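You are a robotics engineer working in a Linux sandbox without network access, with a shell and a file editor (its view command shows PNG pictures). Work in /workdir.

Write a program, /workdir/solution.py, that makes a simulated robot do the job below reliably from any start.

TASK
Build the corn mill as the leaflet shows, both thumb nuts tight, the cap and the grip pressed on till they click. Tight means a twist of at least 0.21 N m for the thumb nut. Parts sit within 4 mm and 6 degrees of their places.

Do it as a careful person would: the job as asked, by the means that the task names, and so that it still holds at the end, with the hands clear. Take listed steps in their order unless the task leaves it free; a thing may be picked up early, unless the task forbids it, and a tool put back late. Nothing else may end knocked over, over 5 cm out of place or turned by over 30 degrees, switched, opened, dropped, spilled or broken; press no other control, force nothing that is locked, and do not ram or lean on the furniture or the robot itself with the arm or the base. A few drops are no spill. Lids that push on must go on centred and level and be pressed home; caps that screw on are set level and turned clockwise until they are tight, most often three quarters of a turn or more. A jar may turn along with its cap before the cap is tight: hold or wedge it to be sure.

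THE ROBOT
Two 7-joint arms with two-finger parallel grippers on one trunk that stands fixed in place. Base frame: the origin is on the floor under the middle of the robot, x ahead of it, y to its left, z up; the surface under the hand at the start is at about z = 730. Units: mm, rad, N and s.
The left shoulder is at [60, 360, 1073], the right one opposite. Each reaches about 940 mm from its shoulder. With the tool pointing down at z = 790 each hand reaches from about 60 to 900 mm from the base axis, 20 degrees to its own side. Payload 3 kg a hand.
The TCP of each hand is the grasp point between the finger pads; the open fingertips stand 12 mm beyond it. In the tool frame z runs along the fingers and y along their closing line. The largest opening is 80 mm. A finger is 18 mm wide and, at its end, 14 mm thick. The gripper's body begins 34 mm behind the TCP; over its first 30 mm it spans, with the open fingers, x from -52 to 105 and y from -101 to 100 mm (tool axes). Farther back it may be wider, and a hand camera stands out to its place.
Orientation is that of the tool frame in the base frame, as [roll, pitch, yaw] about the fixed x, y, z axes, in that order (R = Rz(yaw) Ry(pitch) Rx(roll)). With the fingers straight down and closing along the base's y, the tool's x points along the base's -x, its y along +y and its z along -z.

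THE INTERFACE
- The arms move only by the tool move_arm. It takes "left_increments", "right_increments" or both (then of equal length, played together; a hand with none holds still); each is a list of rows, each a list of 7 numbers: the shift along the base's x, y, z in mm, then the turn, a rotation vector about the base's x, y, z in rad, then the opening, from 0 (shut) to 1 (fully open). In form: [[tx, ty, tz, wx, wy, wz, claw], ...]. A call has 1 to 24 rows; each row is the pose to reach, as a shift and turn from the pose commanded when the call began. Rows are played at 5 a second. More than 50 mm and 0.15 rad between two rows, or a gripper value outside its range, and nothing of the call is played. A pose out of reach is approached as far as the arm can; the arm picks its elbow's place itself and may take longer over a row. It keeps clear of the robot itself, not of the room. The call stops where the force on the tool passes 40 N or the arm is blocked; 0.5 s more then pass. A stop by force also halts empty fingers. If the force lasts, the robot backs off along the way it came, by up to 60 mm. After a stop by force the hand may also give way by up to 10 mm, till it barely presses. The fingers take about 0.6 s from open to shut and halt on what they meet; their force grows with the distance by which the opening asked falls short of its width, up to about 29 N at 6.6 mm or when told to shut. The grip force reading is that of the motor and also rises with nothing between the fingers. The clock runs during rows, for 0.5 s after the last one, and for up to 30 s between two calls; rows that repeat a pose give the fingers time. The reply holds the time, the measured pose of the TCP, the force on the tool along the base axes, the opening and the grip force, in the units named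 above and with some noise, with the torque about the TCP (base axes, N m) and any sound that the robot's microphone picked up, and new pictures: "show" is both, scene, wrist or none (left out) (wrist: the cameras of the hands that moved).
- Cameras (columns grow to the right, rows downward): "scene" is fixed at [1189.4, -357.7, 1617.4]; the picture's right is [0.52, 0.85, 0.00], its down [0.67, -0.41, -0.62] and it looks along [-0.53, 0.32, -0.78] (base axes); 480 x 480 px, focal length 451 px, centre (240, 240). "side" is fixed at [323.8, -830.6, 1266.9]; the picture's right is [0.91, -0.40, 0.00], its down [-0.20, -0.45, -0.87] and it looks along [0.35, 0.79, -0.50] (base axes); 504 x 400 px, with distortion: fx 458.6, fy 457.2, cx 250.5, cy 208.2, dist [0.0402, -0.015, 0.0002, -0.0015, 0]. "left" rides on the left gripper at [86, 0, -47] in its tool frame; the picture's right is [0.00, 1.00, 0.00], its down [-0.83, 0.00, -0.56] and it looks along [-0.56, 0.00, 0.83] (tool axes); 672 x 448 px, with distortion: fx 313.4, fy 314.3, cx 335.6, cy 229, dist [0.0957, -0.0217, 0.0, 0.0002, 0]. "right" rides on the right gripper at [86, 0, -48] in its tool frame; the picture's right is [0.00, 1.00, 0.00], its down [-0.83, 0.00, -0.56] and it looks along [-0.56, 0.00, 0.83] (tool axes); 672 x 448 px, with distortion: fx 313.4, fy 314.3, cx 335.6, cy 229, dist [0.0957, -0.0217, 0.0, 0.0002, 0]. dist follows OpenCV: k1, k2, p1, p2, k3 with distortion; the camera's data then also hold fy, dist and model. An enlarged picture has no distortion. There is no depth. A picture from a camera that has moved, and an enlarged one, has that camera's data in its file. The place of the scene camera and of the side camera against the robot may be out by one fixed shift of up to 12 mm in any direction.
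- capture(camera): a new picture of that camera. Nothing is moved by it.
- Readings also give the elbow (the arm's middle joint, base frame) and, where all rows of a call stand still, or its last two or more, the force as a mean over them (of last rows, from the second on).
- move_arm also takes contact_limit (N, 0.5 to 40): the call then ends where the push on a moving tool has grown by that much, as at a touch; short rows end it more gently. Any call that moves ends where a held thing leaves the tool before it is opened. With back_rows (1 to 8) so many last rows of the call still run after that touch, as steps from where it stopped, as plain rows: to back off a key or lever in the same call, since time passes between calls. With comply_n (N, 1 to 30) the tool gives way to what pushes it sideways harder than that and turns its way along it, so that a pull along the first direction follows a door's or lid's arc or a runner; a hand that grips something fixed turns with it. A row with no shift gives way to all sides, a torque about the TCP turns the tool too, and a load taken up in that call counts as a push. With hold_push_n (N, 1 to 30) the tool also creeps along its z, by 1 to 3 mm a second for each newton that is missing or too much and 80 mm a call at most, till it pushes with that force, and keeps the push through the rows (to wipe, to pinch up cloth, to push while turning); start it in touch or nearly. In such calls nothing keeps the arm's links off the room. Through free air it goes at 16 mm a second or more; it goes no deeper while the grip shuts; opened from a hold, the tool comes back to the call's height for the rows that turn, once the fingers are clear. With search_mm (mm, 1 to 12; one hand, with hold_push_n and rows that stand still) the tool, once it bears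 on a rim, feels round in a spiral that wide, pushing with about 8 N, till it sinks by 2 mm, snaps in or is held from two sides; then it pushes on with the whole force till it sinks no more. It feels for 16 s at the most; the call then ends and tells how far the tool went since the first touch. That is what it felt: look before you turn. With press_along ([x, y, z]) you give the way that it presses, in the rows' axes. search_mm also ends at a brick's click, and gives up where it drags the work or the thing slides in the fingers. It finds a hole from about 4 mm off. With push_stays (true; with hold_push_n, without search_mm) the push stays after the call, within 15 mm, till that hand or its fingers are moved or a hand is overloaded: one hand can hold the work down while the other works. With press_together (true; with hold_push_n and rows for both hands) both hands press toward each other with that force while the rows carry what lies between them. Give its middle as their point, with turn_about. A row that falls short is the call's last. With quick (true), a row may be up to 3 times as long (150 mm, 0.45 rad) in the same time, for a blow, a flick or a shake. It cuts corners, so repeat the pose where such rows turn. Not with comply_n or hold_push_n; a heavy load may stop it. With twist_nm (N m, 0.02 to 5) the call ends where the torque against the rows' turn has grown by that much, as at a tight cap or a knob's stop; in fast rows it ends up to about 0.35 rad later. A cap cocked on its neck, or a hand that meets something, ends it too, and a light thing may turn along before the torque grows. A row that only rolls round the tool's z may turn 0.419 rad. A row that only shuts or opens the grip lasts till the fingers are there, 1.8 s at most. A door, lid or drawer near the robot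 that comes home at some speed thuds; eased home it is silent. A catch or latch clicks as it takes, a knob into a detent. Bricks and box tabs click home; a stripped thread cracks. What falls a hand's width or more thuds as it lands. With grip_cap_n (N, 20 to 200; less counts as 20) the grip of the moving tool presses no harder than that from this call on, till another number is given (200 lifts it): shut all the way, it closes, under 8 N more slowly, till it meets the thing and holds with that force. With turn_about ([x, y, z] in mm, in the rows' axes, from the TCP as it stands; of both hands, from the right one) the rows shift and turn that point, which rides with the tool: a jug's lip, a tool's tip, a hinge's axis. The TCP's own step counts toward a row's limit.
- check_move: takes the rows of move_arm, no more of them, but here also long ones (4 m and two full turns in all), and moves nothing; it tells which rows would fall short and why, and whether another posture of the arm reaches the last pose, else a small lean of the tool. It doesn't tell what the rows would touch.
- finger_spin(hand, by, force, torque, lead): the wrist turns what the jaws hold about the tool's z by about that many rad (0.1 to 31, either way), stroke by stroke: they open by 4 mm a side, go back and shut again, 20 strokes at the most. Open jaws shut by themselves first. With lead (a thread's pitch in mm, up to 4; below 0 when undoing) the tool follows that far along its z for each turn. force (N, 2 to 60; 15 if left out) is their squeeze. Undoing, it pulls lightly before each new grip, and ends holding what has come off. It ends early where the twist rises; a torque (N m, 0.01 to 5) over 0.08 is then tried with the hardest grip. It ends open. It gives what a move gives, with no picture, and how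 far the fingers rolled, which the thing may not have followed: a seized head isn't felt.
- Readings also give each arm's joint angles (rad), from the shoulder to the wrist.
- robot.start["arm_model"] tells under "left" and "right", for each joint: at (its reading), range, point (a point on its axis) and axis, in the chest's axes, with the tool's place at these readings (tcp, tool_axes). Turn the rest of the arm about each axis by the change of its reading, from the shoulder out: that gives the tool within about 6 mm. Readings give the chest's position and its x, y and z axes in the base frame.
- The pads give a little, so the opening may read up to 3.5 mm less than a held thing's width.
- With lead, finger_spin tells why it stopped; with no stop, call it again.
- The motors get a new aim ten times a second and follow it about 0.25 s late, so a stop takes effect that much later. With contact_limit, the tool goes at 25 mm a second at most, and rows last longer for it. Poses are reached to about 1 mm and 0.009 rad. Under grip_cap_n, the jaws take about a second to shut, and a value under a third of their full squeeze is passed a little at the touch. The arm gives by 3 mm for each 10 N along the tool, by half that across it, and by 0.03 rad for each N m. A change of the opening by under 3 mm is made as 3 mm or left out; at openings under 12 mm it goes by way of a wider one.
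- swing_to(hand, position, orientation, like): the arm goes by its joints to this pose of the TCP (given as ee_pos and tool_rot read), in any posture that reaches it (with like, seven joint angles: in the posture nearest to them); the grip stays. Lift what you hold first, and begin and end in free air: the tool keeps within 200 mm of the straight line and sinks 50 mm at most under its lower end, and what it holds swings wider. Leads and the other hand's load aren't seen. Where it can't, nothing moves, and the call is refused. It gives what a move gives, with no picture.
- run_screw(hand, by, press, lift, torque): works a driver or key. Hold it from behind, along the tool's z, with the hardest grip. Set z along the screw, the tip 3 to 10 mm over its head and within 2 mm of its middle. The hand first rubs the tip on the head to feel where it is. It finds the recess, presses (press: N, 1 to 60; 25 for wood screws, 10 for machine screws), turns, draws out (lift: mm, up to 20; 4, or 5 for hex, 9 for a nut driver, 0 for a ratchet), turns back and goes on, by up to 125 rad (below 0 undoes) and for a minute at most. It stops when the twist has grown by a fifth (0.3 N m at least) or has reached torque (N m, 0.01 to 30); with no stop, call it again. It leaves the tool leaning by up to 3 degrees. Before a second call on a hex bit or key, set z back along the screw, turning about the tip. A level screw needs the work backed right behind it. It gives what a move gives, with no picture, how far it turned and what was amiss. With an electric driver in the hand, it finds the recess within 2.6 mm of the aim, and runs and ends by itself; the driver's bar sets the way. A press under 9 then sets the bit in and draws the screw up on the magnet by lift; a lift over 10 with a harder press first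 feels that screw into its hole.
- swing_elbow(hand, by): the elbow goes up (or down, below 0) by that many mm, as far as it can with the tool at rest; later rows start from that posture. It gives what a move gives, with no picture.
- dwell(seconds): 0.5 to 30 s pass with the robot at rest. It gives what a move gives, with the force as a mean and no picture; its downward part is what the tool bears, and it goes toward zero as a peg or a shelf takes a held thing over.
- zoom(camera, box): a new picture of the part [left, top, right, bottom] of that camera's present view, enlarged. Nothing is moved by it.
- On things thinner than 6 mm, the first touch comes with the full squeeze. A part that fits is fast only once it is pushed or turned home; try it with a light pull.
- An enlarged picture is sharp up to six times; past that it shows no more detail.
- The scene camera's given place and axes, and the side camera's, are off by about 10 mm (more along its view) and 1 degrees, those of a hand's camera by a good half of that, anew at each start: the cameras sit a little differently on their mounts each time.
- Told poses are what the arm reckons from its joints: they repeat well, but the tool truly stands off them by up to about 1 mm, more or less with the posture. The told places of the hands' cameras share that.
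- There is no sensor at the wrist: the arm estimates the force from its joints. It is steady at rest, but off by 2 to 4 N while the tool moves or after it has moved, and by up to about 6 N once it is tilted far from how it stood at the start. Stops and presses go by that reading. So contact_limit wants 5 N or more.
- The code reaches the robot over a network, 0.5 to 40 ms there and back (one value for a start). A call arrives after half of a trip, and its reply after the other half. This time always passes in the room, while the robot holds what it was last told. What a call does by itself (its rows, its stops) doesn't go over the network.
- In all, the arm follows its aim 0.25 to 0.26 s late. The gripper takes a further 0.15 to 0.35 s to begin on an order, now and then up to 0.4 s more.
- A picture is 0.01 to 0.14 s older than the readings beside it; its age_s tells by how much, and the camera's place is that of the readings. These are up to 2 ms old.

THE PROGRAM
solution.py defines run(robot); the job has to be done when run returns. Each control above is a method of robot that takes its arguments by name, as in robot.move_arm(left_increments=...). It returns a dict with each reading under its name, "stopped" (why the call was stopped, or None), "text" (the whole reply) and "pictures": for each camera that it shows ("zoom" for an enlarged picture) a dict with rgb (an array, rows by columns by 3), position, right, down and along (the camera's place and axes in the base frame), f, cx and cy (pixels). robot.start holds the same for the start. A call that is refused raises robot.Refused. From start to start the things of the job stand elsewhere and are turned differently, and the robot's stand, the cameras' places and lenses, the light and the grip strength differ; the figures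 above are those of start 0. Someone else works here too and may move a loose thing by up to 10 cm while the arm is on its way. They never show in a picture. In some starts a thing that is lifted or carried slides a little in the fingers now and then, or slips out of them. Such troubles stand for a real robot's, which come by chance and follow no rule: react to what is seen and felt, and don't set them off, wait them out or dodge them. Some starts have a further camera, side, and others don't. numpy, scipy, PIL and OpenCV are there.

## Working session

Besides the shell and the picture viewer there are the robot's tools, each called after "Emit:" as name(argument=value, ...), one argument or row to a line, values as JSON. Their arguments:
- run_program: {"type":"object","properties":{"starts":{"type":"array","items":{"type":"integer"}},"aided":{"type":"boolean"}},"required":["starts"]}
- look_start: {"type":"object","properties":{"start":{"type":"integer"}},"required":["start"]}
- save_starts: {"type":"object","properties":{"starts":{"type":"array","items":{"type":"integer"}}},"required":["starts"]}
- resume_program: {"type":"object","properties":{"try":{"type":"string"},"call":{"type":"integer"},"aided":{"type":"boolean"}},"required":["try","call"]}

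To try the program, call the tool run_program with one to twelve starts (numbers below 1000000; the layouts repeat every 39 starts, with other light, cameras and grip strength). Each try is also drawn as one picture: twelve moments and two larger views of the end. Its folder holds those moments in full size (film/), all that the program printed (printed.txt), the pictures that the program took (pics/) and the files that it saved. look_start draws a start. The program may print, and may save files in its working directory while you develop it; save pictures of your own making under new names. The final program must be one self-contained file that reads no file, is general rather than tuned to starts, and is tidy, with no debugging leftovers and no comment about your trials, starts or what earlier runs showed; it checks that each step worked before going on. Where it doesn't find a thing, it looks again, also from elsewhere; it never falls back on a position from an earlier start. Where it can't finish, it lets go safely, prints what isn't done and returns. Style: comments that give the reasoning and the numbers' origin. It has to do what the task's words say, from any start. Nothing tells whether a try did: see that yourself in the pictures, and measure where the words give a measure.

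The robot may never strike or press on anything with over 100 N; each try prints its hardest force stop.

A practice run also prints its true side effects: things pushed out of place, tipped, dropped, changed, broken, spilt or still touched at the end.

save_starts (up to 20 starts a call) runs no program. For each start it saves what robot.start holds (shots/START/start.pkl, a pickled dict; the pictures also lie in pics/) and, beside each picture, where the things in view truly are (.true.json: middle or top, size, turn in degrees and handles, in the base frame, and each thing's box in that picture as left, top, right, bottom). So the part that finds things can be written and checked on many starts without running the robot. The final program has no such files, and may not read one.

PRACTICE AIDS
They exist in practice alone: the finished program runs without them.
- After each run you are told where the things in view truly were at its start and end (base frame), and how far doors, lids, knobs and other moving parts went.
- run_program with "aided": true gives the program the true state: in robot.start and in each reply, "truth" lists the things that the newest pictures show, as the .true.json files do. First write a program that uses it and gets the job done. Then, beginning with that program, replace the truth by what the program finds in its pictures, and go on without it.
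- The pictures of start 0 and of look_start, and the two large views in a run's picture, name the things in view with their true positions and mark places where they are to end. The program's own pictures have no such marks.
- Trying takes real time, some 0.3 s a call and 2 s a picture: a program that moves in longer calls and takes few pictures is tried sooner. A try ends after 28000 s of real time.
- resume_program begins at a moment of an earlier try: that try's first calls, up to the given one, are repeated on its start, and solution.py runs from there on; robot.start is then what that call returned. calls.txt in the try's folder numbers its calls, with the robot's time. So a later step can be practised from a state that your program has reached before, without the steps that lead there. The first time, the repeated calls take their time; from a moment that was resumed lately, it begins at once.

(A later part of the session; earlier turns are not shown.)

```bash
cd /workdir && cat src/g_world.py src/h_plan.py
```

```text
# ----------------------------------------------------------------------------------------------
# The work place: finding things on it
# ----------------------------------------------------------------------------------------------

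LEAFLET_WIDTH, LEAFLET_LENGTH = 420.0, 300.0
FLAT = (5, 5, 2, 1e-3, 1e-3, 0.2)  # the spread of a pose that stands level
SMALL = ("nut", "bush", "cap", "grip")
SURE = 0.55  # a fit in the survey's pictures, which are coarse, that ends the search
# Bare steel parts that have fallen over: their tilt, and the headings to try.
LYING = {"shaft": (np.pi / 2, np.radians(range(0, 180, 5))), "hopper": (0.93, np.radians(range(0, 360, 15)))}
# The paint to look for, and the height at which it shows over the part's foot.
MARKS = {"base": ("green", 14), "bridge": ("green", 16), "runner": ("green", 34), "bed": ("stone", 18),
         "bush": ("red", 6), "crank": ("green", 10), "nut": ("brass", 8), "grip": ("wood", 12), "cap": ("black", 8)}


def kind(name):
    return name.rstrip("12")


def shape_of(name):
    return SHAPES[kind(name)]


def bearing(name, T):
    """The direction about the vertical in which a part points, or a round one leans."""
    return np.arctan2(T[1, 2], T[0, 2]) if shape_of(name).round else heading(T)


def right_way_round(name, T, view):
    """The cap, the grip and the shaft have nearly the same outline end for end. Turns the pose round
    if the picture shows the dark bore, or the worm, at the other end."""
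    shape, wrong = shape_of(name), False
    sight = unit(apply(inv(T), view.eye) - shape.middle)
    if name in ("cap", "grip") and abs(sight[2]) > 0.4:
        t, z = np.linspace(0, 2 * np.pi, 24), 2 * shape.middle[2] * (sight[2] > 0)
        rings = apply(T, [np.c_[r * np.cos(t), r * np.sin(t), 0 * t + z] for r in (3.0, 8.3)])
        inner, outer = np.median(sample(view.smooth, view.project(rings)).mean(2), axis=1)
        wrong = (inner < 0.75 * outer) == (sight[2] > 0)
    elif name == "shaft" and tilt(T) > 45:
        across = unit(np.cross(sight, UP))
        lines = apply(T, [np.outer(np.arange(42, 99.5, 0.5), UP) + side * across for side in range(-8, 9, 2)])
        rough = abs(np.diff(sample(view.smooth, view.project(lines)).mean(2), axis=1))
        wrong = rough[:, -34:].mean() > rough[:, :34].mean()
    return T @ turned(np.eye(4), rot((np.pi, 0, 0)), shape.middle) if wrong else T


def fit_leaflet(places):
    """The leaflet as a slab: the plane, leaning back, that holds most of the matched features."""
    places = places[(places[:, 2] > BOARD_Z + 25) & (places[:, 2] < 1020) & (places[:, 0] > 700)]
    best, chance = [], np.random.default_rng(0)
    for _ in range(400 if len(places) > 20 else 0):
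        a, b, c = places[chance.choice(len(places), 3, replace=False)]
        normal = unit(np.cross(b - a, c - a))
        near = places[abs((places - a) @ normal) < 3]
        if 0.2 < abs(normal[2]) < 0.8 and len(near) > len(best):
            best = near
    if len(best) < 20:
        return None
    middle = best.mean(0)
    normal = np.linalg.svd(best - middle, full_matrices=False)[2][2]
    normal *= np.sign(normal[2])
    level = unit(np.cross(UP, normal))
    rising = np.cross(normal, level)
    T = pose(middle - rising * (middle[2] - TABLE_Z) / rising[2], np.c_[level, rising, normal])
    # Only a part of its width may have been seen: the slab covers every place that it can then have.
    low, high = np.percentile((best - middle) @ level, (1, 99))
    sides = min(low, high + 15 - LEAFLET_WIDTH), max(high, low - 15 + LEAFLET_WIDTH)
    return Shape(Box("paper", sides, (0, LEAFLET_LENGTH), (-260, 0))), T  # solid to the back, with its stand


class World:
    """The last known poses of the board, the leaflet and the parts."""

    def __init__(self):
        self.board = None
        self.fixtures = []  # (shape, pose) of the leaflet and the shaft's socket
        self.poses = {}
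        self.built = ["base"]
        self.absent = []  # (name, place) where a close look did not find a part

    def things(self, *but):
        return [(shape_of(name), T) for name, T in self.poses.items() if name not in but] + self.fixtures

    def move_mill(self, T):
        """Puts the base at T, and with it all that is built."""
        change = T @ inv(self.poses["base"])
        for name in self.built:
            self.poses[name] = change @ self.poses[name]

    def ground(self, points):
        """The height of the board or the table under the points."""
        if self.board is None:
            return np.full(len(points), BOARD_Z)
        over = (abs(apply(inv(self.board), points)[:, :2]) < BOARD.solids[0].high[:2]).all(1)
        return np.where(over, BOARD_Z, TABLE_Z)

    @staticmethod
    def room(points, things, within=100.0):
        """The distances of the points from each of the things, as far as these are near enough to matter."""
        distances = np.full((len(things), len(points)), 200.0)
        squares = (points ** 2).sum(1)
        for row, (shape, T) in zip(distances, things):
            middle = apply(T, shape.middle)
            near = squares - 2 * points @ middle + middle @ middle < (shape.radius + within) ** 2
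            if near.any():
                row[near] = shape.distance((points[near] - T[:3, 3]) @ T[:3, :3])
        return distances

    def resting(self, shape, R, xy, level=None):
        """The pose of a shape that is let down over a place till it touches the ground, or a level."""
        T = pose(np.r_[xy[:2], 0] - R @ shape.middle, R)
        points = apply(T, shape.hull)
        return shifted(T, UP * ((level or self.ground(points)) - points[:, 2]).max())

    def level(self, name):
        """The height of what bears a part, or None where that is the ground."""
        points = apply(self.poses[name], shape_of(name).hull)
        return points[:, 2].min() if (points[:, 2] - self.ground(points)).min() > 6 else None

    def stood(self, name, T):
        """A measured pose, made level if it nearly is: a part on flat ground stands exactly upright."""
        if name == "shaft" or tilt(T) > 4:
            return T
        return turned(T, rot_between(T[:3, 2], UP), apply(T, shape_of(name).middle))

    def patches(self, name, views, count):
        """The places, seen from above, that look most like a part's painted outline: (xy, heading)."""
        shape, (colour, height) = shape_of(name), MARKS[kind(name)]
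        x, y = np.meshgrid(np.arange(280, 1040, 2.0), np.arange(-640, 720, 2.0), indexing="ij")
        grid = np.stack([x, y, 0 * x + BOARD_Z + height], -1)
        total, seen = np.zeros(x.shape), np.zeros(x.shape)
        for view in views:
            pixels = view.project(grid)
            shown = view.shows(pixels, view.free & view.uncovered(self.things(name)))
            total += view.paint(colour, pixels) * shown
            seen += shown
        painted = (total / (seen + 0.3)).astype(np.float32)
        if self.board is not None:
            painted *= abs(y - self.board[1, 3]) < TABLE_HALF
        half, scores = int(shape.radius / 2) + 7, []
        headings = [0.0] if shape.round else np.arange(0, 2 * np.pi if name == "crank" else np.pi, np.pi / 24)
        for turn in headings:
            inner = np.zeros((2 * half + 1,) * 2, np.uint8)
            for solid in shape.solids:
                outline = ((solid.hull - shape.middle) @ rot_z(turn).T)[:, 1::-1] / 2 + half
                if solid.colour == colour:
                    cv2.fillConvexPoly(inner, cv2.convexHull(np.round(outline).astype(np.int32)), 1)
            outer = cv2.dilate(inner, np.ones((13, 13))) - cv2.dilate(inner, np.ones((5, 5)))
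            scores.append(cv2.filter2D(painted, -1, inner / inner.sum() - 0.7 * outer / outer.sum()))
        best, turns = np.max(scores, axis=0), np.argmax(scores, axis=0)
        peaks = np.argwhere((best == ndimage.maximum_filter(best, 15)) & (best > max(0.1, 0.4 * best.max())))
        peaks = sorted(map(tuple, peaks), key=lambda cell: -best[cell])[:count]
        return [(grid[cell][:2], headings[turns[cell]]) for cell in peaks]

    def outlines(self, name, views, count, lying=False):
        """The places where the edges of a bare steel part, which has no paint to go by, show best."""
        shape, others, found = shape_of(name), self.things(name), []
        for x, y in itertools.product(range(-240, 241, 120), range(-480, 481, 120)):
            xy = apply(self.board, (x, y, 0))
            shifts = square(60, 3.0)
            shifts = shifts[self.room(xy + shifts + 8 * UP, others).min(0) > shape.hull[:, 0].max() / 2]
            if lying:
                angle, turns = LYING[name]
                starts = [self.resting(shape, rot_z(turn) @ rot((0, angle, 0)), xy) for turn in turns]
            else:
                leans = [np.zeros(3)]
                if name == "hopper":  # it may hang over an edge of the board, and then leans outward
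                    leans += [0.33 * np.cross(UP, out) for out in np.r_[np.eye(3)[:2], -np.eye(3)[:2]]
                              if abs(out[:2] @ (x, y) - abs(out[:2]) @ BOARD.solids[0].high[:2]) < 90]
                starts = [pose(np.r_[xy[:2], BOARD_Z + shape.middle[2] - 9 * np.linalg.norm(lean)], rot(lean))
                          @ pose(-shape.middle) for lean in leans]
            found += [slide(shape, T, views, others, shifts) for T in starts if len(shifts)]
        found.sort(key=lambda pair: -pair[1])
        return [(apply(T, shape.middle)[:2], bearing(name, T)) for T, _ in found[:count]]

    @staticmethod
    def attitudes(name, turn):
        """The ways in which a part may lie, in groups, the usual first."""
        def tipped(angle, count):
            return [rot(rot_z(turn + 2 * np.pi * k / count)[:, 1] * angle) @ rot_z(turn) for k in range(count)]
        yield [rot_z(turn)]
        if name not in ("base", "shaft"):
            yield tipped(0.28, 8)
        if kind(name) in SMALL:
            yield tipped(np.pi / 2, 16) + tipped(0.95, 12)
            yield tipped(np.pi, 1)
        elif name == "crank":
            yield [rot_z(turn + off) @ rot((side, 0, 0)) for side in (np.pi / 2, -np.pi / 2) for off in (-0.15, 0, 0.15)]
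        elif name in LYING:
            yield tipped(LYING[name][0], 1)

    def lie(self, name, views, enough, xy, turn, level=None):
        """The pose of a loose part near a place that fits the pictures best, and its quality."""
        shape, others, best = shape_of(name), self.things(name), (None, -1.0)
        shifts = square(9, 1.5) if level is None else square(30, 2.0)
        for group in self.attitudes(name, turn):
            starts = [self.resting(shape, R, xy, level) for R in group]
            if name == "bridge":  # it lies on two rests, 8 mm high
                starts += [shifted(T, 8 * UP) for T in starts]
            starts = sorted((slide(shape, T, views, others, shifts) for T in starts), key=lambda pair: -pair[1])
            spread = FLAT if abs(group[0][2, 2]) > 0.99 and name != "shaft" else (5, 5, 3, 0.2, 0.2, 0.2)
            found = best_fit(shape, [T for T, _ in starts[:4]], views, others, reach=4.0, spread=spread)
            # A tilted pose has more freedom to fit, so it has to fit clearly better.
            best = found if found[1] > best[1] + 0.04 else best
            if best[1] > enough:
                break
        return best

    def places(self, name, views, in_mill):
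        """Where a part may be, the likeliest first. in_mill lists poses in which it may have stuck there."""
        yield from (self.patches if kind(name) in MARKS else self.outlines)(name, views, 3)
        yield from ((apply(T, shape_of(name).middle), heading(T), T[2, 3]) for T in in_mill)
        if name in LYING:
            yield from self.outlines(name, views, 3, lying=True)

    def find(self, name, views, in_mill=()):
        """Looks for a loose part anywhere in the pictures and notes its pose. Returns the fit's quality."""
        best = (None, 0.0)
        for place in self.places(name, views, in_mill):
            T, seen = self.lie(name, views, SURE, *place)
            doubts = sum(kind(other) == kind(name) and np.linalg.norm(at - T[:3, 3]) < 15 for other, at in self.absent)
            best = max(best, (T, seen * 0.8 ** doubts), key=lambda pair: pair[1])
            if best[1] > SURE:
                break
        if best[1] > 0.25:
            self.poses[name] = best[0]
        return best[1]

    def confirm(self, name, views):
        """Forgets a loose part unless the pictures still show it at its place."""
        shape, T = shape_of(name), self.poses[name]
        if best_fit(shape, [T], views, self.things(name), spread=(2, 2, 1, 0.02, 0.02, 0.03))[1] < SURE:
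            del self.poses[name]

    def follow_mill(self, views):
        """Finds the mill again within 11 cm and 30 degrees of its last place. Returns the fit's quality."""
        shape, old, found = SHAPES["base"], self.poses["base"], []
        for turn in np.radians(np.arange(-30, 31, 5)):
            self.move_mill(old @ pose(R=rot_z(turn)))
            found.append(slide(shape, self.poses["base"], views, self.things("base"), square(111, 3.0)))
        self.move_mill(max(found, key=lambda pair: pair[1])[0])
        T, seen = best_fit(shape, [self.poses["base"]], views, self.things("base"), reach=4.0, spread=(5, 5, 0.3, 1e-4, 1e-4, 0.1))
        self.move_mill(T if seen > 0.35 else old)
        return seen

    def find_board(self, views):
        """The board lies square to the robot or nearly, with the mill base near its middle."""
        T = pose(np.r_[self.poses["base"][:2, 3], BOARD_Z])
        T, _ = slide(BOARD, T, views, self.things(), square(120, 3.0))
        self.board = fit(BOARD, T, views, self.things(), reach=8.0, spread=(20, 20, 1, 1e-3, 1e-3, 0.1))


# ----------------------------------------------------------------------------------------------
# Planning: how to hold a part and which way to go, clear of everything that was seen
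# ----------------------------------------------------------------------------------------------

# Where each part is pinched: the width there, the distance of that place from the part's axis (the
# pan and the hopper are too wide for the jaws and are taken by the wall), and how far down the
# fingertips go. Those of the bridge stay high, since the shaft comes up through it toward the palm.
# A crank that lies on its side is stood up by its pin.
PINCH = {"pan": (3, 79.5, 10), "bed": (26, 0, 24), "runner": (54, 0, 24), "hopper": (2, 62, 44.2),
         "shaft": (12, 0, 116), "bridge": (32, 0, 3), "nut": (28.6, 0, 4), "bush": (31, 0, 9.5),
         "crank": (29, 0, 3), "pin": (10, PIN_X, 14), "cap": (24, 0, 4), "grip": (24, 0, 20)}
PITCHES = np.radians([12, 24, 36, 45, 54, 63, 76, 90, 104, 117, 126, 135, 144])
SPARE = 22.0  # by how much the jaws open wider than the part
ROOM = 18.0  # the clearance wanted on the way
STEEPEST = 1.15  # rad: how far the tool may lean
LEAN_COST = (0.8, 1.8)  # for each rad, in taking a part and in placing it
CEILING = 1110.0

# T is the tool's pose in the part's frame while it holds the part, taking that in which it closes on it.
Grasp = collections.namedtuple("Grasp", "T taking width cost")
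Plan = collections.namedtuple("Plan", "cost name arm grasp pick place")


def pinches(name, T, aside):
    """The places to pinch a part at: the pose of the pads' middle, the width there, and a cost."""
    fallen, top = tilt(T) > 30, shape_of(name).hull[:, 2].max()
    pinch = "pin" if name == "crank" and fallen and aside else kind(name)
    width, offset, tips = PINCH[pinch]
    frame = pose(R=rot_z(-np.pi / 2 * (pinch == "pin")))
    pitches = [0] if offset and tilt(T) < 10 else [0, *PITCHES, *-PITCHES]
    for pitch, turn in itertools.product(pitches, (0, np.pi) if offset or name == "crank" else (0,)):
        # The pad's foremost corner reaches to tips, or nearly to the top of a part that is taken from its foot's side.
        corner = 8 * abs(np.cos(pitch)) + 9 * abs(np.sin(pitch))
        height = tips + corner if abs(pitch) < 1.6 else top - 1.5 - corner
        for along in (0, -35, 35) if name == "bridge" and aside else (0,):
            yield frame @ pose((along, offset, height), tool_axes(turn) @ rot((0, pitch, 0))), width, abs(along) / 50
    if fallen and aside and kind(name) in SMALL:  # end to end
        for turn in (np.pi / 2, -np.pi / 2):
            yield pose((0, 0, top / 2), rot((0, np.pi / 2, 0)) @ tool_axes(turn)), top, 0.3


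def grasps(name, T, goal):
    """All ways to hold a part. On a lying one the fingers may have to stay back, to keep off the ground.
    A bridge beyond the upright tool's reach is taken with the tool rolled, and settles in the fingers."""
    aside = goal[2, 3] < BOARD_Z + 10
    rolls = np.radians([0, 8, -8, 14, -14, 20, -20] if name == "bridge" and aside else [0])
    for (pads, width, cost), roll in itertools.product(pinches(name, T, aside), rolls):
        for back in (0, 3, 7) if tilt(T) > 30 else (12 * abs(roll),):
            tool = backed(pads, 4 + back)  # the pads' middle is 4 mm beyond the TCP
            yield Grasp(tool, turned(tool, rot((roll, 0, 0)), pads[:3, 3]), width, cost + back / 5)


def spins(name, T, count=24):
    """The poses in which a part looks the same as in T."""
    if name == "crank":
        return [T]
    if name == "bridge":
        return [T, T @ pose(R=rot_z(np.pi))]
    steepest = np.arctan2(T[2, 1], T[2, 0])  # starting from here, one of them has a level closing line
    return [T @ pose(R=rot_z(steepest + 2 * np.pi * k / count)) for k in range(count)]


def nearest_spin(name, T, like):
    """Of the poses in which a part looks the same as in T, the one that is most like another."""
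    if shape_of(name).round:
        return pose(T[:3, 3], rot_between(like[:3, 2], T[:3, 2]) @ like[:3, :3])
    return max(spins(name, T), key=lambda spin: spin[:3, 0] @ like[:3, 0])


def backed(T, distance):
    return T @ pose((0, 0, -distance))


def leaning(tool):
    return np.arccos(np.clip(-tool[..., 2, 2], -1, 1))


def raised(T, height):
    return shifted(T, UP * max(height - T[2, 3], 0))


def finger_points(gap):
    points = FINGER_POINTS + (0, gap / 2, 0)
    return np.vstack([points, points * (-1, -1, 1)])


class Planner:
    def __init__(self, world, arms, margin=0.3):
        self.world, self.arms, self.margin = world, arms, margin
        self.shunned = []  # (arm, tool pose) of plans that went wrong

    def gaps(self, arm, points, *but, radii=0.0):
        """The least distance of the points from each thing, the parked hand, the ground and the room's sides."""
        world = self.world
        things = world.things(*but) + [(HAND, other.home) for other in self.arms if other is not arm]
        side = points[:, 1] - world.board[1, 3]
        counter = np.maximum(TABLE_HALF + 20 + side, points[:, 2] - COUNTER_Z)
        rows = np.vstack([world.room(points, things, 35 + 1.5 * np.max(radii)), points[:, 2] - world.ground(points), TABLE_HALF + 8 - side, counter])
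        return (rows - radii).min(1)

    def link_gaps(self, arm, q, *but):
        """The same for the elbow, the forearm and the wrist, as balls."""
        _, joints, axes = arm.forward(q)
        balls = np.r_[np.linspace(joints[3], joints[4], 6), [joints[5] + s * 45 * axes[5] for s in (-1, 1)]]
        return self.gaps(arm, balls, *but, radii=np.r_[90, 75, 65, 60, 60, 60, 60, 60])

    def cost(self, arm, name, part, grasp, placing):
        """How tight it is for the open hand to come to a part, or to leave it upward; infinite where it cannot."""
        T = part @ (grasp.T if placing else grasp.taking)
        way, margin = (UP, 0.3) if placing else (-T[:3, 2], self.margin)
        if leaning(T) > STEEPEST or (HAND_POINTS @ T[2, :3]).min() + T[2, 3] < TABLE_Z:
            return np.inf
        hand, fingers = apply(T, HAND_POINTS), apply(T, finger_points(grasp.width + SPARE))
        own = shape_of(name).distance(apply(inv(part), hand)).min()
        # The fingers' place is known best, so a millimetre counts double for them.
        gaps = np.r_[own, self.gaps(arm, np.r_[hand, hand + 40 * way], name) - 2,
                     2 * self.gaps(arm, np.r_[fingers, fingers + 20 * way], name)]
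        q = arm.solve(T) if gaps.min() > margin else None
        if q is None or arm.solve(shifted(T, 50 * way)) is None:
            return np.inf
        links = self.link_gaps(arm, q, name)
        if links.min() < 5:
            return np.inf
        twist = wrap(yaw_and_lean(T[:3, :3])[0] - arm.azimuth(T[:3, 3]))
        failures = sum(other is arm and np.linalg.norm((P - T)[:3] / (0.5, 0.5, 0.5, 40)) < 1 for other, P in self.shunned)
        return (np.exp(-gaps / 7).sum() + np.exp(-links / 20).sum() + np.exp((0.72 - q[3]) / 0.12)
                + 0.03 * twist ** 2 + 2 * failures + LEAN_COST[placing] * leaning(T))

    def best_spin(self, arm, name, parts, grasp, placing):
        return min(((self.cost(arm, name, part, grasp, placing), part) for part in parts), key=lambda pair: pair[0])

    def plans(self, name, T, goals):
        """For each goal, the arm and the grasp that suit a part best both at T and there, or None."""
        picks, starts = {}, spins(name, T)
        for goal in goals:
            ends, candidates, best = spins(name, goal), [], None
            for grasp in grasps(name, T, goal):
                leans = leaning(np.array(starts) @ grasp.taking).min(), leaning(np.array(ends) @ grasp.T).min()
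                for arm in self.arms if max(leans) < STEEPEST else ():
                    cost = grasp.cost + max(0, -arm.sign * (T[1, 3] - goal[1, 3])) / 200  # rather not across the mill
                    candidates.append((cost + np.dot(LEAN_COST, leans), cost, arm, grasp))
            for least, cost, arm, grasp in sorted(candidates, key=lambda candidate: candidate[0]):
                if best and least + 0.4 > best.cost:
                    break
                key = arm.side, grasp.taking.tobytes()
                if key not in picks:
                    picks[key] = self.best_spin(arm, name, starts, grasp, False)
                picking, pick = picks[key]
                if cost + picking < (best.cost if best else np.inf):
                    placing, place = self.best_spin(arm, name, ends, grasp, True)
                    if cost + picking + placing < (best.cost if best else np.inf):
                        best = Plan(cost + picking + placing, name, arm, grasp, pick, place)
            yield best

    def plan(self, name, T, goal):
        return next(self.plans(name, T, [goal]))

    def spots(self, name):
        """Free places for a part on the table in front of the board, the best first: the pose in which
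        it is let go, and the one into which it then falls. Close over the ground the hand can tip
        a part by 75 degrees only, and its weight has to do the rest of a quarter turn."""
        world, shape = self.world, shape_of(name)
        ways = [(0, 0)]
        if tilt(world.poses[name]) > 30:
            ways += [(0.3, 0), (-0.3, 0)] if name == "crank" else [(0.3, 0), (np.pi / 2, np.pi / 2), (np.pi / 2 + 0.3, np.pi / 2)]
        if name == "shaft":  # it does not stand by itself
            ways = [(np.pi / 2, np.pi / 2)]
        for tips in ways:
            found = []
            for x, y, turn in itertools.product((-215, -250, -285), range(-300, 301, 50), range(2, 10 if tips[0] else 3)):
                T, settled = (world.resting(shape, rot_z(turn * np.pi / 4) @ rot((tip, 0, 0)), apply(world.board, (x, y, 0)))
                              for tip in tips)
                room = world.room(apply(T, shape.hull), world.things(name)).min()
                if room > 30 and T[0, 3] > 370:  # nearer to the trunk the arms are cramped
                    far = np.linalg.norm(T[:2, 3] - world.poses[name][:2, 3])
                    found.append((far / 5 - min(room, 90), T, settled))
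            for _, T, settled in sorted(found, key=lambda entry: entry[0])[:40 if tips[0] else 8]:
                yield T, settled

    def room(self, arm, T):
        """The clearance of a hand at a pose, with what it holds."""
        points = [HAND_POINTS, finger_points(arm.opening or arm.gap)]
        if arm.held:
            points.append(apply(arm.hold, np.r_[shape_of(arm.held).hull, shape_of(arm.held).skin]))
        points = apply(T, np.vstack(points))
        # Any loose part may have been moved into the way unseen; the hopper is 50 mm high.
        return min(self.gaps(arm, points, arm.held).min(), points[:, 2].min() - BOARD_Z - 40)

    def clear(self, arm, T):
        """The lowest pose over T that has room, or else the one that has most."""
        best = (-np.inf, T)
        for height in np.arange(T[2, 3], max(CEILING, T[2, 3] + 1), 12.0):
            room = self.room(arm, raised(T, height))
            if room > best[0] + 1:
                best = (room, raised(T, height))
            if room > ROOM:
                break
        return best[1]

    def route(self, arm, goal):
        """Poses to go through: straight up till the hand is clear, across as low as can be, straight down."""
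        start, end = self.clear(arm, arm.T), self.clear(arm, goal)
        wanted = min(ROOM, self.room(arm, start), self.room(arm, end)) - 2
        best = (-np.inf, None)
        for height in [0, *np.arange(min(start[2, 3], end[2, 3]) + 40, CEILING, 40.0)]:
            A, B = raised(start, height), raised(end, height)
            # Near the wall or the leaflet the hand may have to turn elsewhere than all along the way.
            inner = np.r_[0.5 * (A + B)[:2, 3] * (0.9, 0.7), max(A[2, 3], B[2, 3])]
            for via in ([], [pose(inner, A[:3, :3]), pose(inner, B[:3, :3])]):
                way = [A, *via, B]
                poses = [T for P, Q in zip(way, way[1:]) for T in arm.line(P, Q, 25.0)]
                room = min(self.room(arm, T) for T in poses)
                if room > best[0] + 1:
                    best = (room, way)
                if room > wanted:
                    return [*way, goal]
        return [*best[1], goal]
```

```bash
cd /workdir && sed -n 1,330p src/i_build.py
```

```text
# ----------------------------------------------------------------------------------------------
# Getting about and looking
# ----------------------------------------------------------------------------------------------

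# Coloured and large things first: what is found is then left out of the search for the rest.
SEARCH_ORDER = ("bridge", "bed", "runner", "crank", "bush", "nut1", "nut2", "grip", "cap", "pan", "hopper", "shaft")
# The left hand's poses for a survey (x, y, z, yaw, forward pitch); the right hand's mirror them.
SURVEY = [(560, 330, 1090, 0.0, 0.3), (620, 300, 1070, 0.15, 0.0), (560, 170, 1060, 0.8, 0.15),
          (600, 330, 1050, -0.9, 0.1), (600, 60, 1080, 0.0, 0.35), (560, 90, 1050, -0.15, -0.25)]
# From one survey to the next the poses are shifted by these, to see past whatever hid a part.
SURVEY_SHIFTS = [(0, 0, 0), (70, -40, -20), (-90, -20, -10)]


class Observer:
    """Moves the hands about in free air and keeps the world up to date."""

    def __init__(self, robot):
        self.robot = robot
        self.arms = [Arm(robot, "left"), Arm(robot, "right")]
        self.world = World()
        self.planner = Planner(self.world, self.arms)
        self.shifts = itertools.cycle(SURVEY_SHIFTS)

    def go(self, arm, *goals, **options):
        stopped = arm.move(*goals, **options)
        if stopped:
            raise Trouble(stopped)

    def settle(self, arm, T):
        """Corrects the pose if it is off by more than the half millimetre by which the joints stick."""
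        for _ in range(2):
            if np.linalg.norm((arm.p - T[:3, 3]) * (1, 1, 0.5)) > 0.8 or np.linalg.norm(arm.T[:3, 2] - T[:3, 2]) > 0.009:
                self.go(arm, T, rest=1)
        if np.linalg.norm(arm.p - T[:3, 3]) > 3:
            raise Trouble(f"the {arm.side} hand does not get to its place")

    def follow(self, arm, *goals):
        """Goes through the goals, halting to raise the elbow before it strays or the arm nears the wall."""
        def strays(q):
            near = self.world.board is not None and self.planner.link_gaps(arm, q, arm.held).min() < 10
            return arm.elbow_offset(q) > (35 if near else 70)

        poses = arm.path(*goals)
        while poses:
            count = next((k for k, q in enumerate(arm.postures(poses)) if k > 1 and strays(q)), len(poses))
            self.go(arm, *poses[:count], rest=int(count == len(poses)))
            poses = poses[count:]
            if poses:
                arm.raise_elbow()

    def park(self, arm):
        if np.linalg.norm(arm.p - arm.home[:3, 3]) > 20:
            self.follow(arm, *(self.planner.route(arm, arm.home) if self.world.board is not None else [arm.home]))
            if abs(arm.q[2]) > 0.25 and not arm.held:
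                arm.straighten()

    def travel(self, arm, goal):
        """Takes a hand to a pose by a free way, with the other one parked, and lets it come to rest."""
        for other in self.arms:
            if other is not arm:
                self.park(other)
        self.follow(arm, *self.planner.route(arm, goal))

    def pictures(self, arm, shift):
        """One hand's pictures of its half of the work place."""
        for each in self.arms:
            self.park(each)
        views = [arm.capture()]
        for *place, yaw, pitch in SURVEY:
            axes = rot_z(arm.sign * yaw) @ rot((0, pitch, 0)) @ DOWN
            self.follow(arm, pose(np.add(place, shift) * (1, arm.sign, 1), axes))
            views.append(arm.capture())
        return views

    def first_look(self, shift):
        """Calibrates both cameras roughly and finds the base, the board and the leaflet. Returns the pictures."""
        world, views, places = self.world, [], []
        for arm in self.arms:
            arm.mount = np.eye(4)
            own = self.pictures(arm, shift)
            arm.mount, features = calibrate(own)
            arm.white = white_of(own)
            for view in own:
                view.set_mount(arm.mount)
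                view.white = arm.white
            views += own
            places.append(features)
        leaflet = fit_leaflet(np.vstack(places))
        world.fixtures = [leaflet] if leaflet else []
        if leaflet and world.find("base", views) > 0.4:
            world.poses["base"] = pose(np.r_[world.poses["base"][:2, 3], BOARD_Z], rot_z(heading(world.poses["base"])))
            world.find_board(views)
        return views

    def survey(self, wanted, in_mill=()):
        """Looks over the whole work place, from new places each time, till the wanted parts are found."""
        world = self.world
        loose = [name for name in SEARCH_ORDER if name not in world.built + [arm.held for arm in self.arms]]
        for shift in itertools.islice(self.shifts, len(SURVEY_SHIFTS)):
            if world.board is None:
                views = self.first_look(shift)
                if world.board is None:
                    continue
            else:
                views = [view for arm in self.arms if not arm.held for view in self.pictures(arm, shift)]
                world.follow_mill(views)
            for name in loose:
                if name in world.poses:
                    world.confirm(name, views)
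            for name in loose:
                if name not in world.poses:
                    world.find(name, views, in_mill if name in wanted else ())
            if all(name in world.poses for name in wanted if name in loose):
                return

    def calibrate_on_base(self, arm):
        """Corrects the camera's mount with the base as its target, seen from four sides."""
        world, views = self.world, []
        over = world.poses["base"][:3, 3] + UP * (STUD_TOP + 50)
        for turn in (0.9, -0.3, -1.5, -2.7):
            self.travel(arm, pose(over, tool_axes(arm.azimuth(over) + arm.sign * turn)))
            views.append(arm.capture())
        T, seen = best_fit(SHAPES["base"], [world.poses["base"]], views, world.things("base"), reach=4.0,
                           spread=(5, 5, 0.01, 1e-4, 1e-4, 0.1), remount=True)
        if seen < 0.6:
            raise Trouble("the base is not where it was")
        world.poses["base"], arm.mount = T, views[0].mount

    def find_front(self):
        """Turns the base's pose so that -y is its lettered side, the one that faces the reader in the leaflet."""
        world, arm = self.world, self.arms[1]
        base = world.poses["base"] @ pose(R=rot_z(np.pi * (world.poses["base"][0, 1] < 0)))
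        self.travel(arm, base @ pose((0, -170, 150), rot_z(np.pi / 2) @ rot((0, 0.2, 0)) @ DOWN))
        x, z = np.meshgrid(np.arange(-112, 112, 0.5), np.arange(6.0, 13.0))
        side = apply(base, np.stack([x, 0 * x - 60, z], -1))
        view = arm.zoom(side.reshape(-1, 3), 5.0)
        shade = np.log(sample(view.smooth, view.project(side))[..., 0] + 10)
        pattern = abs(shade - cv2.GaussianBlur(shade, (25, 1), 6))
        shown = visible(view, side.reshape(-1, 3), world.things("base")).reshape(x.shape)
        # The letters fill the middle 120 mm of that side; the rest of it is plain.
        letters, plain = (pattern[shown & where] for where in (abs(x) < 55, abs(x) > 68))
        away = min(len(letters), len(plain)) > 100 and np.median(letters) < 2 * np.median(plain)
        world.poses["base"] = base @ pose(R=rot_z(np.pi * away))

    def look_at(self, arm, shape, starts, hiding, margin=8.0, **options):
        """Fits a shape, expected at one of the starts, to an enlarged picture: its pose and the quality."""
        view = arm.zoom(np.vstack([apply(T, shape.hull) for T in starts]), margin)
        return best_fit(shape, starts, [view], hiding, **options)

    def hiding(self, arm, *but, tool=None):
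        """What may hide a thing from an arm's camera, the part in its fingers included."""
        held = [(shape_of(arm.held), (arm.T if tool is None else tool) @ arm.hold)] if arm.held else []
        return self.world.things(arm.held, *but) + held

    def look_at_loose(self, arm, name):
        """Measures a loose part from close by, whichever way it lies."""
        world, shape, T = self.world, shape_of(name), self.world.poses[name]
        view, others = arm.zoom(apply(T, shape.hull), 15.0), world.things(name)
        options = dict(reach=5.0, spread=(4, 4, 2, 0.1, 0.1, 0.1))
        found = best_fit(shape, [T], [view], others, **options)
        if found[1] < GOOD:
            again = world.lie(name, [view], GOOD, apply(T, shape.middle), bearing(name, T), world.level(name))
            found = again if again[1] > found[1] + 0.04 else found
        if found[1] < SEEN:
            world.absent.append((name, world.poses.pop(name)[:3, 3]))
            raise Trouble(f"the {name} is not where it was")
        T = right_way_round(name, found[0], view)
        if T is not found[0]:
            T, _ = best_fit(shape, [T], [view], others, **options)
        world.poses[name] = world.stood(name, T)

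    def inspect(self, name):
        """Measures a part with an upright hand, from where one of its ends shows best. Returns the arm."""
        shape, T, best = shape_of(name), self.world.poses[name], (-np.inf, None, None)
        middle = apply(T, shape.middle)
        for arm, turn in itertools.product(self.arms, np.arange(-2.5, 2.6, 0.5)):
            axes = tool_axes(arm.middle_yaw(middle) + turn)
            P = self.planner.clear(arm, pose(middle + axes @ (50, 0, -90), axes))  # the camera looks down at 45 degrees
            q = arm.solve(P)
            if q is not None and min(self.planner.room(arm, P), self.planner.link_gaps(arm, q).min()) > 10:
                lens = arm.lens_at(P)
                merit = (self.share_shown(lens, shape, T, self.world.things(name)) + abs(unit(lens.eye - middle) @ T[:3, 2])
                         - 0.03 * abs(wrap(yaw_and_lean(axes)[0] - arm.azimuth(middle))) + arm.sign * middle[1] / 2000)
                best = max(best, (merit, arm, P), key=lambda entry: entry[0])
        _, arm, P = best
        if arm:
            arm.opening = 60.0
            self.travel(arm, P)
            self.look_at_loose(arm, name)
        return arm

    @staticmethod
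    def share_shown(lens, shape, T, hiding):
        return len(model_edges(lens, shape, T, hiding)[0]) / len(shape.edges(apply(inv(T), lens.eye))[0])

    def look_in_hand(self, arm):
        """Measures how the part sits in the fingers. It may have slid down or swung about the closing
        line; the many-sided walls also turn as the pads close on them."""
        name, axes = arm.held, arm.T[:3, :3]
        T, pinch = arm.T @ arm.hold, apply(arm.T, (0, 0, 6))
        twists = np.arange(-4, 5) * {"pan": 0.035, "hopper": 0.035, "crank": 0.07, "bridge": 0.08}.get(name, 0)
        about = T[:3, 0 if name == "bridge" else 2]
        changes = sorted(set(itertools.product((0, 4, 8), (0, -0.12, 0.12, -0.24, 0.24), twists)),
                         key=lambda change: np.abs(change) @ (0.02, 1, 0.5))
        starts = [shifted(turned(T, rot(swing * axes[:, 1]) @ rot(twist * about), pinch), -drop * UP)
                  for drop, swing, twist in changes]
        view = arm.zoom(apply(T, shape_of(name).hull), 12.0)
        T, seen = best_fit(shape_of(name), starts, [view], [], spread=(2, 1.5, 3, 0.04, 0.1, 0.08), axes=axes,
                           pivot=apply(inv(T), pinch))
        if seen < SEEN:
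            raise Trouble(f"the {name} is not seen in the fingers")
        arm.hold = inv(arm.T) @ T


# ----------------------------------------------------------------------------------------------
# Building the mill
# ----------------------------------------------------------------------------------------------

# The leaflet's steps. For each part: what takes it, and the heights of its foot over the foot of
# the base where it first meets that, where the fingers let go of it, and where it is home.
# The bridge is let go early, since the shaft would meet the palm; the nuts stop on their threads,
# the cap and the grip on their catches.
Step = collections.namedtuple("Step", "onto first free home")
STEPS = {"pan": Step("peg", 40, 18, 18), "bed": Step("peg", 52, 40, 40), "runner": Step("bed", 82, 62, 62),
         "hopper": Step("runner", 104, 84, 84), "shaft": Step("bed", 82, 52, 52), "bridge": Step("posts", 162, 147, 140),
         "nut1": Step("post", 162, 157, 150), "nut2": Step("post", 162, 157, 150), "bush": Step("shaft", 193, 141, 141),
         "crank": Step("shaft", 193, 160, 160), "cap": Step("shaft", 193, 184, 183), "grip": Step("crank", 200, 173, 172)}
# How far each of those may be from where it was last seen (mm, rad), about its foot.
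PLAY = {"shaft": (0.5, 0.5, 0.3, 0.02, 0.02, 1e-4), "crank": (1, 1, 0.5, 0.02, 0.02, 0.1), "posts": (1, 1, 0.3, 1e-4, 1e-4, 0.005)}
PITCH = 1.25  # of the studs' thread, M8
TWISTS = (0.32, 0.27, 0.25)  # N m, try by try: well over the 0.21 asked for, if the fingers can hold that
TOUCH = 7.0  # N: well over the 2 to 4 N by which the force reading wanders
TRIES = 5


class Builder(Observer):
    def __init__(self, robot):
        super().__init__(robot)
        self.last_plan = None
        self.doubts = []  # what was done but could not be confirmed

    def seat(self, name, height=None):
        """The pose that a part has in the mill, at home or at another height."""
        x, y, turn = {"nut1": (-STUD_X, 0, 0), "nut2": (STUD_X, 0, 0), "crank": (0, 0, -np.pi / 2),
                      "grip": (0, -PIN_X, 0)}.get(name, (0, 0, 0))
        return self.world.poses["base"] @ pose((x, y, height or STEPS[name].home), rot_z(turn))

    def goal(self, name):
        return self.seat(name, STEPS[name].free)

    def height(self, T):
        return T[2, 3] - self.world.poses["base"][2, 3]

    # Taking a part and letting it go

    def sighting(self, name, part, tool):
        """A pose with the tool's axes from which the camera sees all of the part."""
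        shape = shape_of(name)
        along = apply(inv(tool), apply(part, shape.middle))[2]
        return backed(tool, max(40.0, 55 + 0.6 * min(shape.radius, 85) - along))

    def pick(self, plan):
        """Takes a part. Returns False, with empty fingers, if it lies otherwise than the plan assumed."""
        world, name, arm, (hold, grasp, width, _) = self.world, plan.name, plan.arm, plan.grasp
        self.last_plan, arm.opening = plan, width + SPARE
        self.travel(arm, self.sighting(name, plan.pick, plan.pick @ grasp))
        self.look_at_loose(arm, name)
        part = nearest_spin(name, world.poses[name], plan.pick)
        tool = part @ grasp
        change = inv(plan.pick @ grasp) @ tool
        if np.linalg.norm(change[:3, 3]) > 8 or np.linalg.norm(rotvec(change[:3, :3])) > 0.08:
            return False
        if arm.move(backed(tool, 30), tool, contact_limit=10, rest=1) and np.linalg.norm(arm.p - tool[:3, 3]) > 2.5:
            raise Trouble(f"the hand met something on its way to the {name}")
        self.settle(arm, tool)
        arm.set_opening(0)
        if not max(width - 4.5, 0.5) < arm.gap < width + 2.5:
            raise Trouble(f"the fingers closed to {arm.gap:.1f} mm on the {name}")
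        self.last_plan = plan._replace(pick=part)
        del world.poses[name]
        arm.held, arm.hold, arm.held_width = name, inv(hold), arm.gap
        if arm.move(shifted(arm.T, 35 * UP), contact_limit=25):  # no part weighs more than 10 N
            world.poses[name], arm.held = part, None
            raise Trouble(f"the {name} is stuck")
        return True

    def release(self, arm):
        """Opens the fingers and draws the hand up till its camera sees the part."""
        name, T = arm.held, arm.T @ arm.hold
        self.world.poses[name], arm.held = T, None
        arm.set_opening(arm.gap + SPARE)
        self.go(arm, shifted(arm.T, UP * np.linalg.norm((self.sighting(name, T, arm.T) - arm.T)[:3, 3])), step=25.0, rest=1)

    def set_down(self, arm, spot):
        """Lets the held part down at a place till it touches, and lets go."""
        name = arm.held
        self.travel(arm, shifted(spot, 25 * UP) @ inv(arm.hold))
        with contextlib.suppress(Trouble):  # unseen, it is put down by touch alone
            self.look_in_hand(arm)
        tool = nearest_spin(name, spot, arm.T @ arm.hold) @ inv(arm.hold)
        self.go(arm, shifted(tool, 12 * UP), rest=1)
        arm.move(shifted(tool, -4 * UP), contact_limit=TOUCH)
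        self.release(arm)

    def plan_in_turn(self, name, T):
        """The plan for a part at T as it will be when the parts before it are in the mill."""
        later = copy.copy(self.world)
        later.poses = dict(later.poses, **{part: self.seat(part) for part in itertools.takewhile(name.__ne__, STEPS)})
        return Planner(later, self.arms, margin=5.0).plan(name, T, self.goal(name))

    def plan_aside(self, name):
        """The plan that lays a part where it can be built in from, or at least nearer to upright."""
        T, second = self.world.poses[name], None
        spots = list(self.planner.spots(name))
        for (_, settled), plan in zip(spots, self.planner.plans(name, T, [spot for spot, _ in spots])):
            if plan and self.plan_in_turn(name, settled):
                return plan
            if plan and tilt(settled) < tilt(T) + 5:
                second = second or plan
        return second

    def plan_room(self, name):
        """The plan that lays a part aside, or else its nearest neighbour, which may be what blocks it."""
        world = self.world
        loose = [other for other in world.poses if other not in (name, "shaft", *world.built)]
        gaps = world.room(apply(world.poses[name], shape_of(name).hull), [(shape_of(other), world.poses[other]) for other in loose])
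        near = [other for gap, other in sorted(zip(gaps.min(1), loose)) if gap < 60]
        return next(filter(None, map(self.plan_aside, [name, *near])), None)

    def lay_aside(self, plan):
```

```bash
cd /workdir && sed -n 330,640p src/i_build.py
```

```text
    def lay_aside(self, plan):
        if self.pick(plan):
            self.set_down(plan.arm, plan.place)
            if tilt(plan.place) > 6:
                self.inspect(plan.name)

    def make_reachable(self, name):
        """Lays a part aside while there is room, if the growing mill would get in the hand's way."""
        for _ in range(4):
            T = self.world.poses.get(name)
            near = T is not None and np.linalg.norm((T - self.world.poses["base"])[:2, 3]) < 280
            plan = near and not self.plan_in_turn(name, T) and self.plan_room(name)
            if not plan:
                return
            self.lay_aside(plan)

    def fetch(self, name):
        """Takes a part for the mill, by way of other places if it has to be turned first. Returns the plan."""
        if name not in self.world.poses:
            raise Trouble(f"the {name} is not found")
        look = tilt(self.world.poses[name]) > 6
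        for _ in range(7):
            if look:
                self.inspect(name)
            before = self.world.poses[name]
            plan = self.planner.plan(name, before, self.goal(name))
            if plan and self.pick(plan):
                return plan
            aside = not plan and self.plan_room(name)
            if aside:
                self.lay_aside(aside)
            elif look and not plan:
                break
            look = not (plan or aside) or tilt(self.world.poses[name]) > tilt(before) + 30
        raise Trouble(f"there is no way to take the {name}")

    # Putting it in

    def receiver(self, name):
        """The shape and the pose of what takes a part."""
        onto = STEPS[name].onto
        foot = shifted(self.seat(name), -UP * STEPS[name].home)
        return SHAPES[onto], self.world.poses.get(onto, foot)

    def lookout(self, arm, tool):
        """The free pose near tool from which the camera sees most of the receiver, past the held part."""
        onto, best = STEPS[arm.held].onto, (-1.0, tool)
        shape, T = self.receiver(arm.held)
        if leaning(tool) > 0.45:  # a camera that looks from the side cannot tell how far off a thing is
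            tool = arm.upright(tool)
        for x, y in itertools.product((0, -25, -50), (0, -45, 45)):
            P = self.planner.clear(arm, shifted(tool, tool[:3, :3] @ (x, y, 0) * (1, 1, 0)))
            merit = self.share_shown(arm.lens_at(P), shape, T, self.hiding(arm, onto, "base", tool=P))
            merit *= 1 - np.linalg.norm(P[:3, 3] - tool[:3, 3]) / 350
            if merit > best[0] and arm.solve(P) is not None:
                best = (merit, P)
        return best[1]

    def look_at_mill(self, arm):
        """Measures the base, then the receiver. Returns the pose in which the held part meets it."""
        world, name = self.world, arm.held
        onto = STEPS[name].onto
        T, base_seen = self.look_at(arm, SHAPES["base"], [world.poses["base"]], self.hiding(arm, "base"),
                                    spread=(1.5, 1.5, 0.5, 1e-4, 1e-4, 0.01))
        if base_seen > SEEN:
            world.move_mill(T)
        shape, T = self.receiver(name)
        T, seen = self.look_at(arm, shape, [T], self.hiding(arm, onto, "base"), pivot=np.zeros(3),
                               spread=PLAY.get(onto, (1, 1, 0.3, 1e-3, 1e-3, 1e-4)))
        if seen < (SEEN if base_seen < 0.6 else 0.25):  # little shows of some receivers
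            raise Trouble(f"the {onto} is not where it was")
        if onto in world.poses:
            world.poses[onto] = T
        entry = self.seat(name, STEPS[name].first)
        entry[:2, 3] = apply(T, (PIN_X * (onto == "crank"), 0, entry[2, 3] - T[2, 3]))[:2]
        if name == "bridge":
            entry[:3, :3] = T[:3, :3]
        return entry

    def lower(self, arm, entry):
        """Brings the held part over its entry and lets it down till it touches."""
        name, step, lean = arm.held, STEPS[arm.held], leaning(arm.T)
        self.travel(arm, shifted(entry, 18 * UP) @ inv(arm.hold))
        if abs(leaning(arm.T) - lean) > 0.3:  # its weight now pulls another way
            self.look_in_hand(arm)
        entry = nearest_spin(name, entry, arm.T @ arm.hold)
        tool = entry @ inv(arm.hold)
        self.go(arm, shifted(tool, 8 * UP), rest=1)
        self.settle(arm, shifted(tool, 8 * UP))
        way = [shifted(tool, (step.free - step.first - 3 * (name != "bridge")) * UP)]
        if name == "bush":  # the shaft leans till the bush takes it along to the middle of the bridge
            across = (self.world.poses["bridge"] - entry)[:3, 3] * (1, 1, 0)
            way = [shifted(tool, -12 * UP), shifted(tool, across - 30 * UP), shifted(way[0], across)]
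        arm.move(*way, contact_limit=TOUCH)

    def is_down(self, arm):
        """Tells whether the held part is as deep as it should be; it may have slid in the fingers."""
        def short():
            return self.height(arm.T @ arm.hold) - STEPS[arm.held].free

        if abs(short()) > 2:
            self.look_in_hand(arm)
        return short() < 2

    def insert(self, arm, plan):
        name = arm.held
        axes = (plan.place @ plan.grasp.T)[:3, :3]

        def as_planned(T):
            """The same pose of the part, spun so that the tool stands as the plan has it."""
            return nearest_spin(name, T, pose(R=axes) @ arm.hold)

        for _ in range(3):
            self.travel(arm, self.lookout(arm, as_planned(self.seat(name, STEPS[name].first + 15)) @ inv(arm.hold)))
            self.look_in_hand(arm)
            self.lower(arm, as_planned(self.look_at_mill(arm)))
            if self.is_down(arm):
                return
            if not PINCH[kind(name)][1]:  # a part that is held by its wall would give way under the push
                arm.play([arm.T] * 3, hold_push_n=10, search_mm=3, press_along=[0, 0, -1])
                if self.is_down(arm):
                    return
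        raise Trouble(f"the {name} does not go on")

    def measure_in_mill(self, arm, name):
        """Measures a part that was let go in the mill, at whatever height it has stuck. Returns its height."""
        world, step = self.world, STEPS[name]
        T = pose(world.poses[name][:3, 3], rot_z(heading(world.poses[name])))
        expected = min(self.height(T), step.free) if name != "bridge" else step.home
        heights = sorted(np.arange(step.home, step.first + 1, 3.0), key=lambda height: abs(height - expected))
        starts = [shifted(T, UP * (height - self.height(T))) for height in heights]
        T, seen = self.look_at(arm, shape_of(name), starts, world.things(name), spread=(2, 2, 3, 0.015, 0.015, 0.05))
        if seen < SEEN:
            raise Trouble(f"the {name} is not seen in its place")
        world.poses[name] = T
        return self.height(T)

    def come_over(self, arm, name, height):
        """Brings the upright tool down on a part's axis, till the TCP is so high over its foot."""
        tool = arm.upright(pose(apply(self.world.poses[name], (0, 0, height)), arm.T[:3, :3]))
        self.follow(arm, raised(tool, max(arm.p[2], tool[2, 3] + 30)), shifted(tool, 30 * UP))
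        return arm.move(tool, contact_limit=TOUCH, rest=1)

    def run_down(self, arm, name):
        """Turns a nut down to the bridge with long strokes of the wrist, and a little further."""
        stroke, wide = 4.5, PINCH["nut"][0] + 8  # the last joint's range is 5.7 rad
        to_go = (self.height(self.world.poses[name]) - STEPS[name].home) / PITCH * 2 * np.pi + 3
        end = arm.middle_yaw(arm.p) - stroke / 2
        turn = max(arm.wrist_yaw(yaw_and_lean(arm.T[:3, :3])[0], arm.p) - end, 0)
        while True:
            arm.roll(-turn, 0)
            to_go -= turn
            if to_go <= 0:
                break
            sink = min(turn, max(to_go + turn - 3, 0)) * PITCH / (2 * np.pi)
            turn = min(stroke, to_go + 1)
            arm.roll(turn, wide, sink)
        arm.set_opening(wide)

    def tighten(self, arm, name):
        for torque in TWISTS:
            arm.opening = PINCH["nut"][0] + SPARE
            if self.come_over(arm, name, 16):
                raise Trouble(f"the hand met something on its way to the {name}")
            self.run_down(arm, name)
            if self.measure_in_mill(arm, name) < STEPS[name].home + 1.5:
                reply = arm.read(self.robot.finger_spin(hand=arm.side, by=2, force=60, torque=torque, lead=PITCH))
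                arm.opening = arm.gap
                if "torque asked for" in reply["text"]:
                    return
        raise Trouble(f"the {name} does not get tight")

    def press(self, arm, name):
        """Presses the cap or the grip with the shut fingertips till it clicks. A push fit takes up to 24 N."""
        for force in (26, 30, 30):
            arm.set_opening(0)
            self.come_over(arm, name, shape_of(name).hull[:, 2].max() + 8)
            arm.play([arm.T] * 8, hold_push_n=force)
            self.go(arm, shifted(arm.T, 30 * UP), step=15.0)
            arm.set_opening(45)
            home = self.measure_in_mill(arm, name) < STEPS[name].home + 1.5
            if home and any(each.clicks for each in self.arms):
                return
        if not home:
            raise Trouble(f"the {name} does not go home")
        self.doubts.append(f"the {name} is down, but no click was heard")

    def square_crank(self, arm):
        """Turns the crank back by its grip if the pressing has turned it."""
        for _ in range(3):
            x, y, _ = apply(inv(self.world.poses["base"]), self.world.poses["grip"][:3, 3])
            turn = -np.arctan2(x, -y)
            if abs(turn) < 0.04:  # the task allows 6 degrees, or 4 mm at the grip, which is 0.06 rad
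                return
            self.come_over(arm, "grip", 32)
            arm.set_opening(0)
            axis = self.world.poses["base"][:3, 3]
            arm.move(turned(arm.T, rot_z(turn), axis), contact_limit=15)
            for name in ("crank", "grip"):
                self.world.poses[name] = turned(self.world.poses[name], rot_z(turn), axis)
            arm.set_opening(45)
            self.go(arm, shifted(arm.T, 40 * UP), rest=1)
            self.measure_in_mill(arm, "grip")
        raise Trouble("the crank does not stay square to the bridge")

    def is_on(self, name):
        """Tells whether a part stands on its place and needs at most to be screwed or pressed home."""
        T, step = self.world.poses.get(name), STEPS[name]
        if T is None or tilt(T) > 6 or not -4 < self.height(T) - step.home < 2.5 + (name != "bridge") * (step.free - step.home):
            return False
        axis = apply(self.world.poses["crank"], (PIN_X, 0, 0)) if name == "grip" else self.seat(name)[:3, 3]
        return np.linalg.norm((T[:3, 3] - axis)[:2]) < 4

    def build_in(self, name):
        arm = self.inspect(name) if self.is_on(name) else None
        if not (arm and self.is_on(name)):
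            plan = self.fetch(name)
            arm = plan.arm
            self.insert(arm, plan)
            self.release(arm)
            self.measure_in_mill(arm, name)
            if not self.is_on(name):
                raise Trouble(f"the {name} is not on its place")
        if kind(name) == "nut":
            self.tighten(arm, name)
        elif name in ("cap", "grip"):
            self.press(arm, name)
        if name == "grip":
            self.square_crank(arm)
        self.world.built.append(name)
        for each in self.arms:
            each.clicks = 0

    # The whole job

    def prepare(self):
        world = self.world
        world.board, world.poses = None, {}
        self.survey(STEPS)
        if world.board is None:
            raise Trouble("the base is not found")
        if "shaft" in world.poses:
            world.fixtures.append((SOCKET, world.poses["shaft"]))
        for arm in self.arms:
            self.calibrate_on_base(arm)
        self.find_front()

    def withdraw(self):
        """Frees both hands of whatever they touch, and parks them, the lower one first."""
        for arm in sorted(self.arms, key=lambda arm: arm.p[2]):
            if not arm.held and arm.opening < 5:
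                arm.set_opening(arm.gap + SPARE)
            self.park(arm)

    def put_back(self):
        for arm in self.arms:
            if arm.held:
                self.set_down(arm, self.last_plan.pick)

    def take_stock(self, name):
        """After a trouble: finds out where everything is now, and empties the fingers."""
        plan, step = self.last_plan, STEPS[name]
        if plan:
            self.planner.shunned += [(plan.arm, plan.pick @ plan.grasp.taking), (plan.arm, plan.place @ plan.grasp.T)]
        self.survey([name], [self.seat(name, height) for height in np.arange(step.home, step.first + 8, 8.0)])
        self.put_back()

    def attempt(self, step, *name):
        """Carries out a step, and begins it again after any trouble."""
        for tries in range(1, TRIES + 1):
            try:
                if tries > 1:
                    self.withdraw()
                    for part in name:
                        self.take_stock(part)
                return step(*name)
            except (Trouble, self.robot.Refused) as trouble:
                print(f"Trouble: {trouble}")
        raise Trouble(f"given up after {TRIES} tries")

    def build(self):
        self.attempt(self.prepare)
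        for step in (self.make_reachable, self.build_in):
            for name in STEPS:
                self.attempt(step, name)

    def finish(self):
        """Leaves the hands empty and clear of everything, as far as that can be done, and reports."""
        for action in (self.withdraw, self.put_back, self.withdraw):
            try:
                action()
            except (Trouble, self.robot.Refused) as trouble:
                print(f"Trouble: {trouble}")
        missing = [name for name in STEPS if name not in self.world.built]
        print("Not done: " + ", ".join(missing) if missing else "The corn mill is built.", *self.doubts, sep="\n")


def run(robot):
    builder = Builder(robot)
    try:
        builder.build()
    except Trouble as trouble:
        print(f"Trouble: {trouble}")
    finally:
        builder.finish()
```

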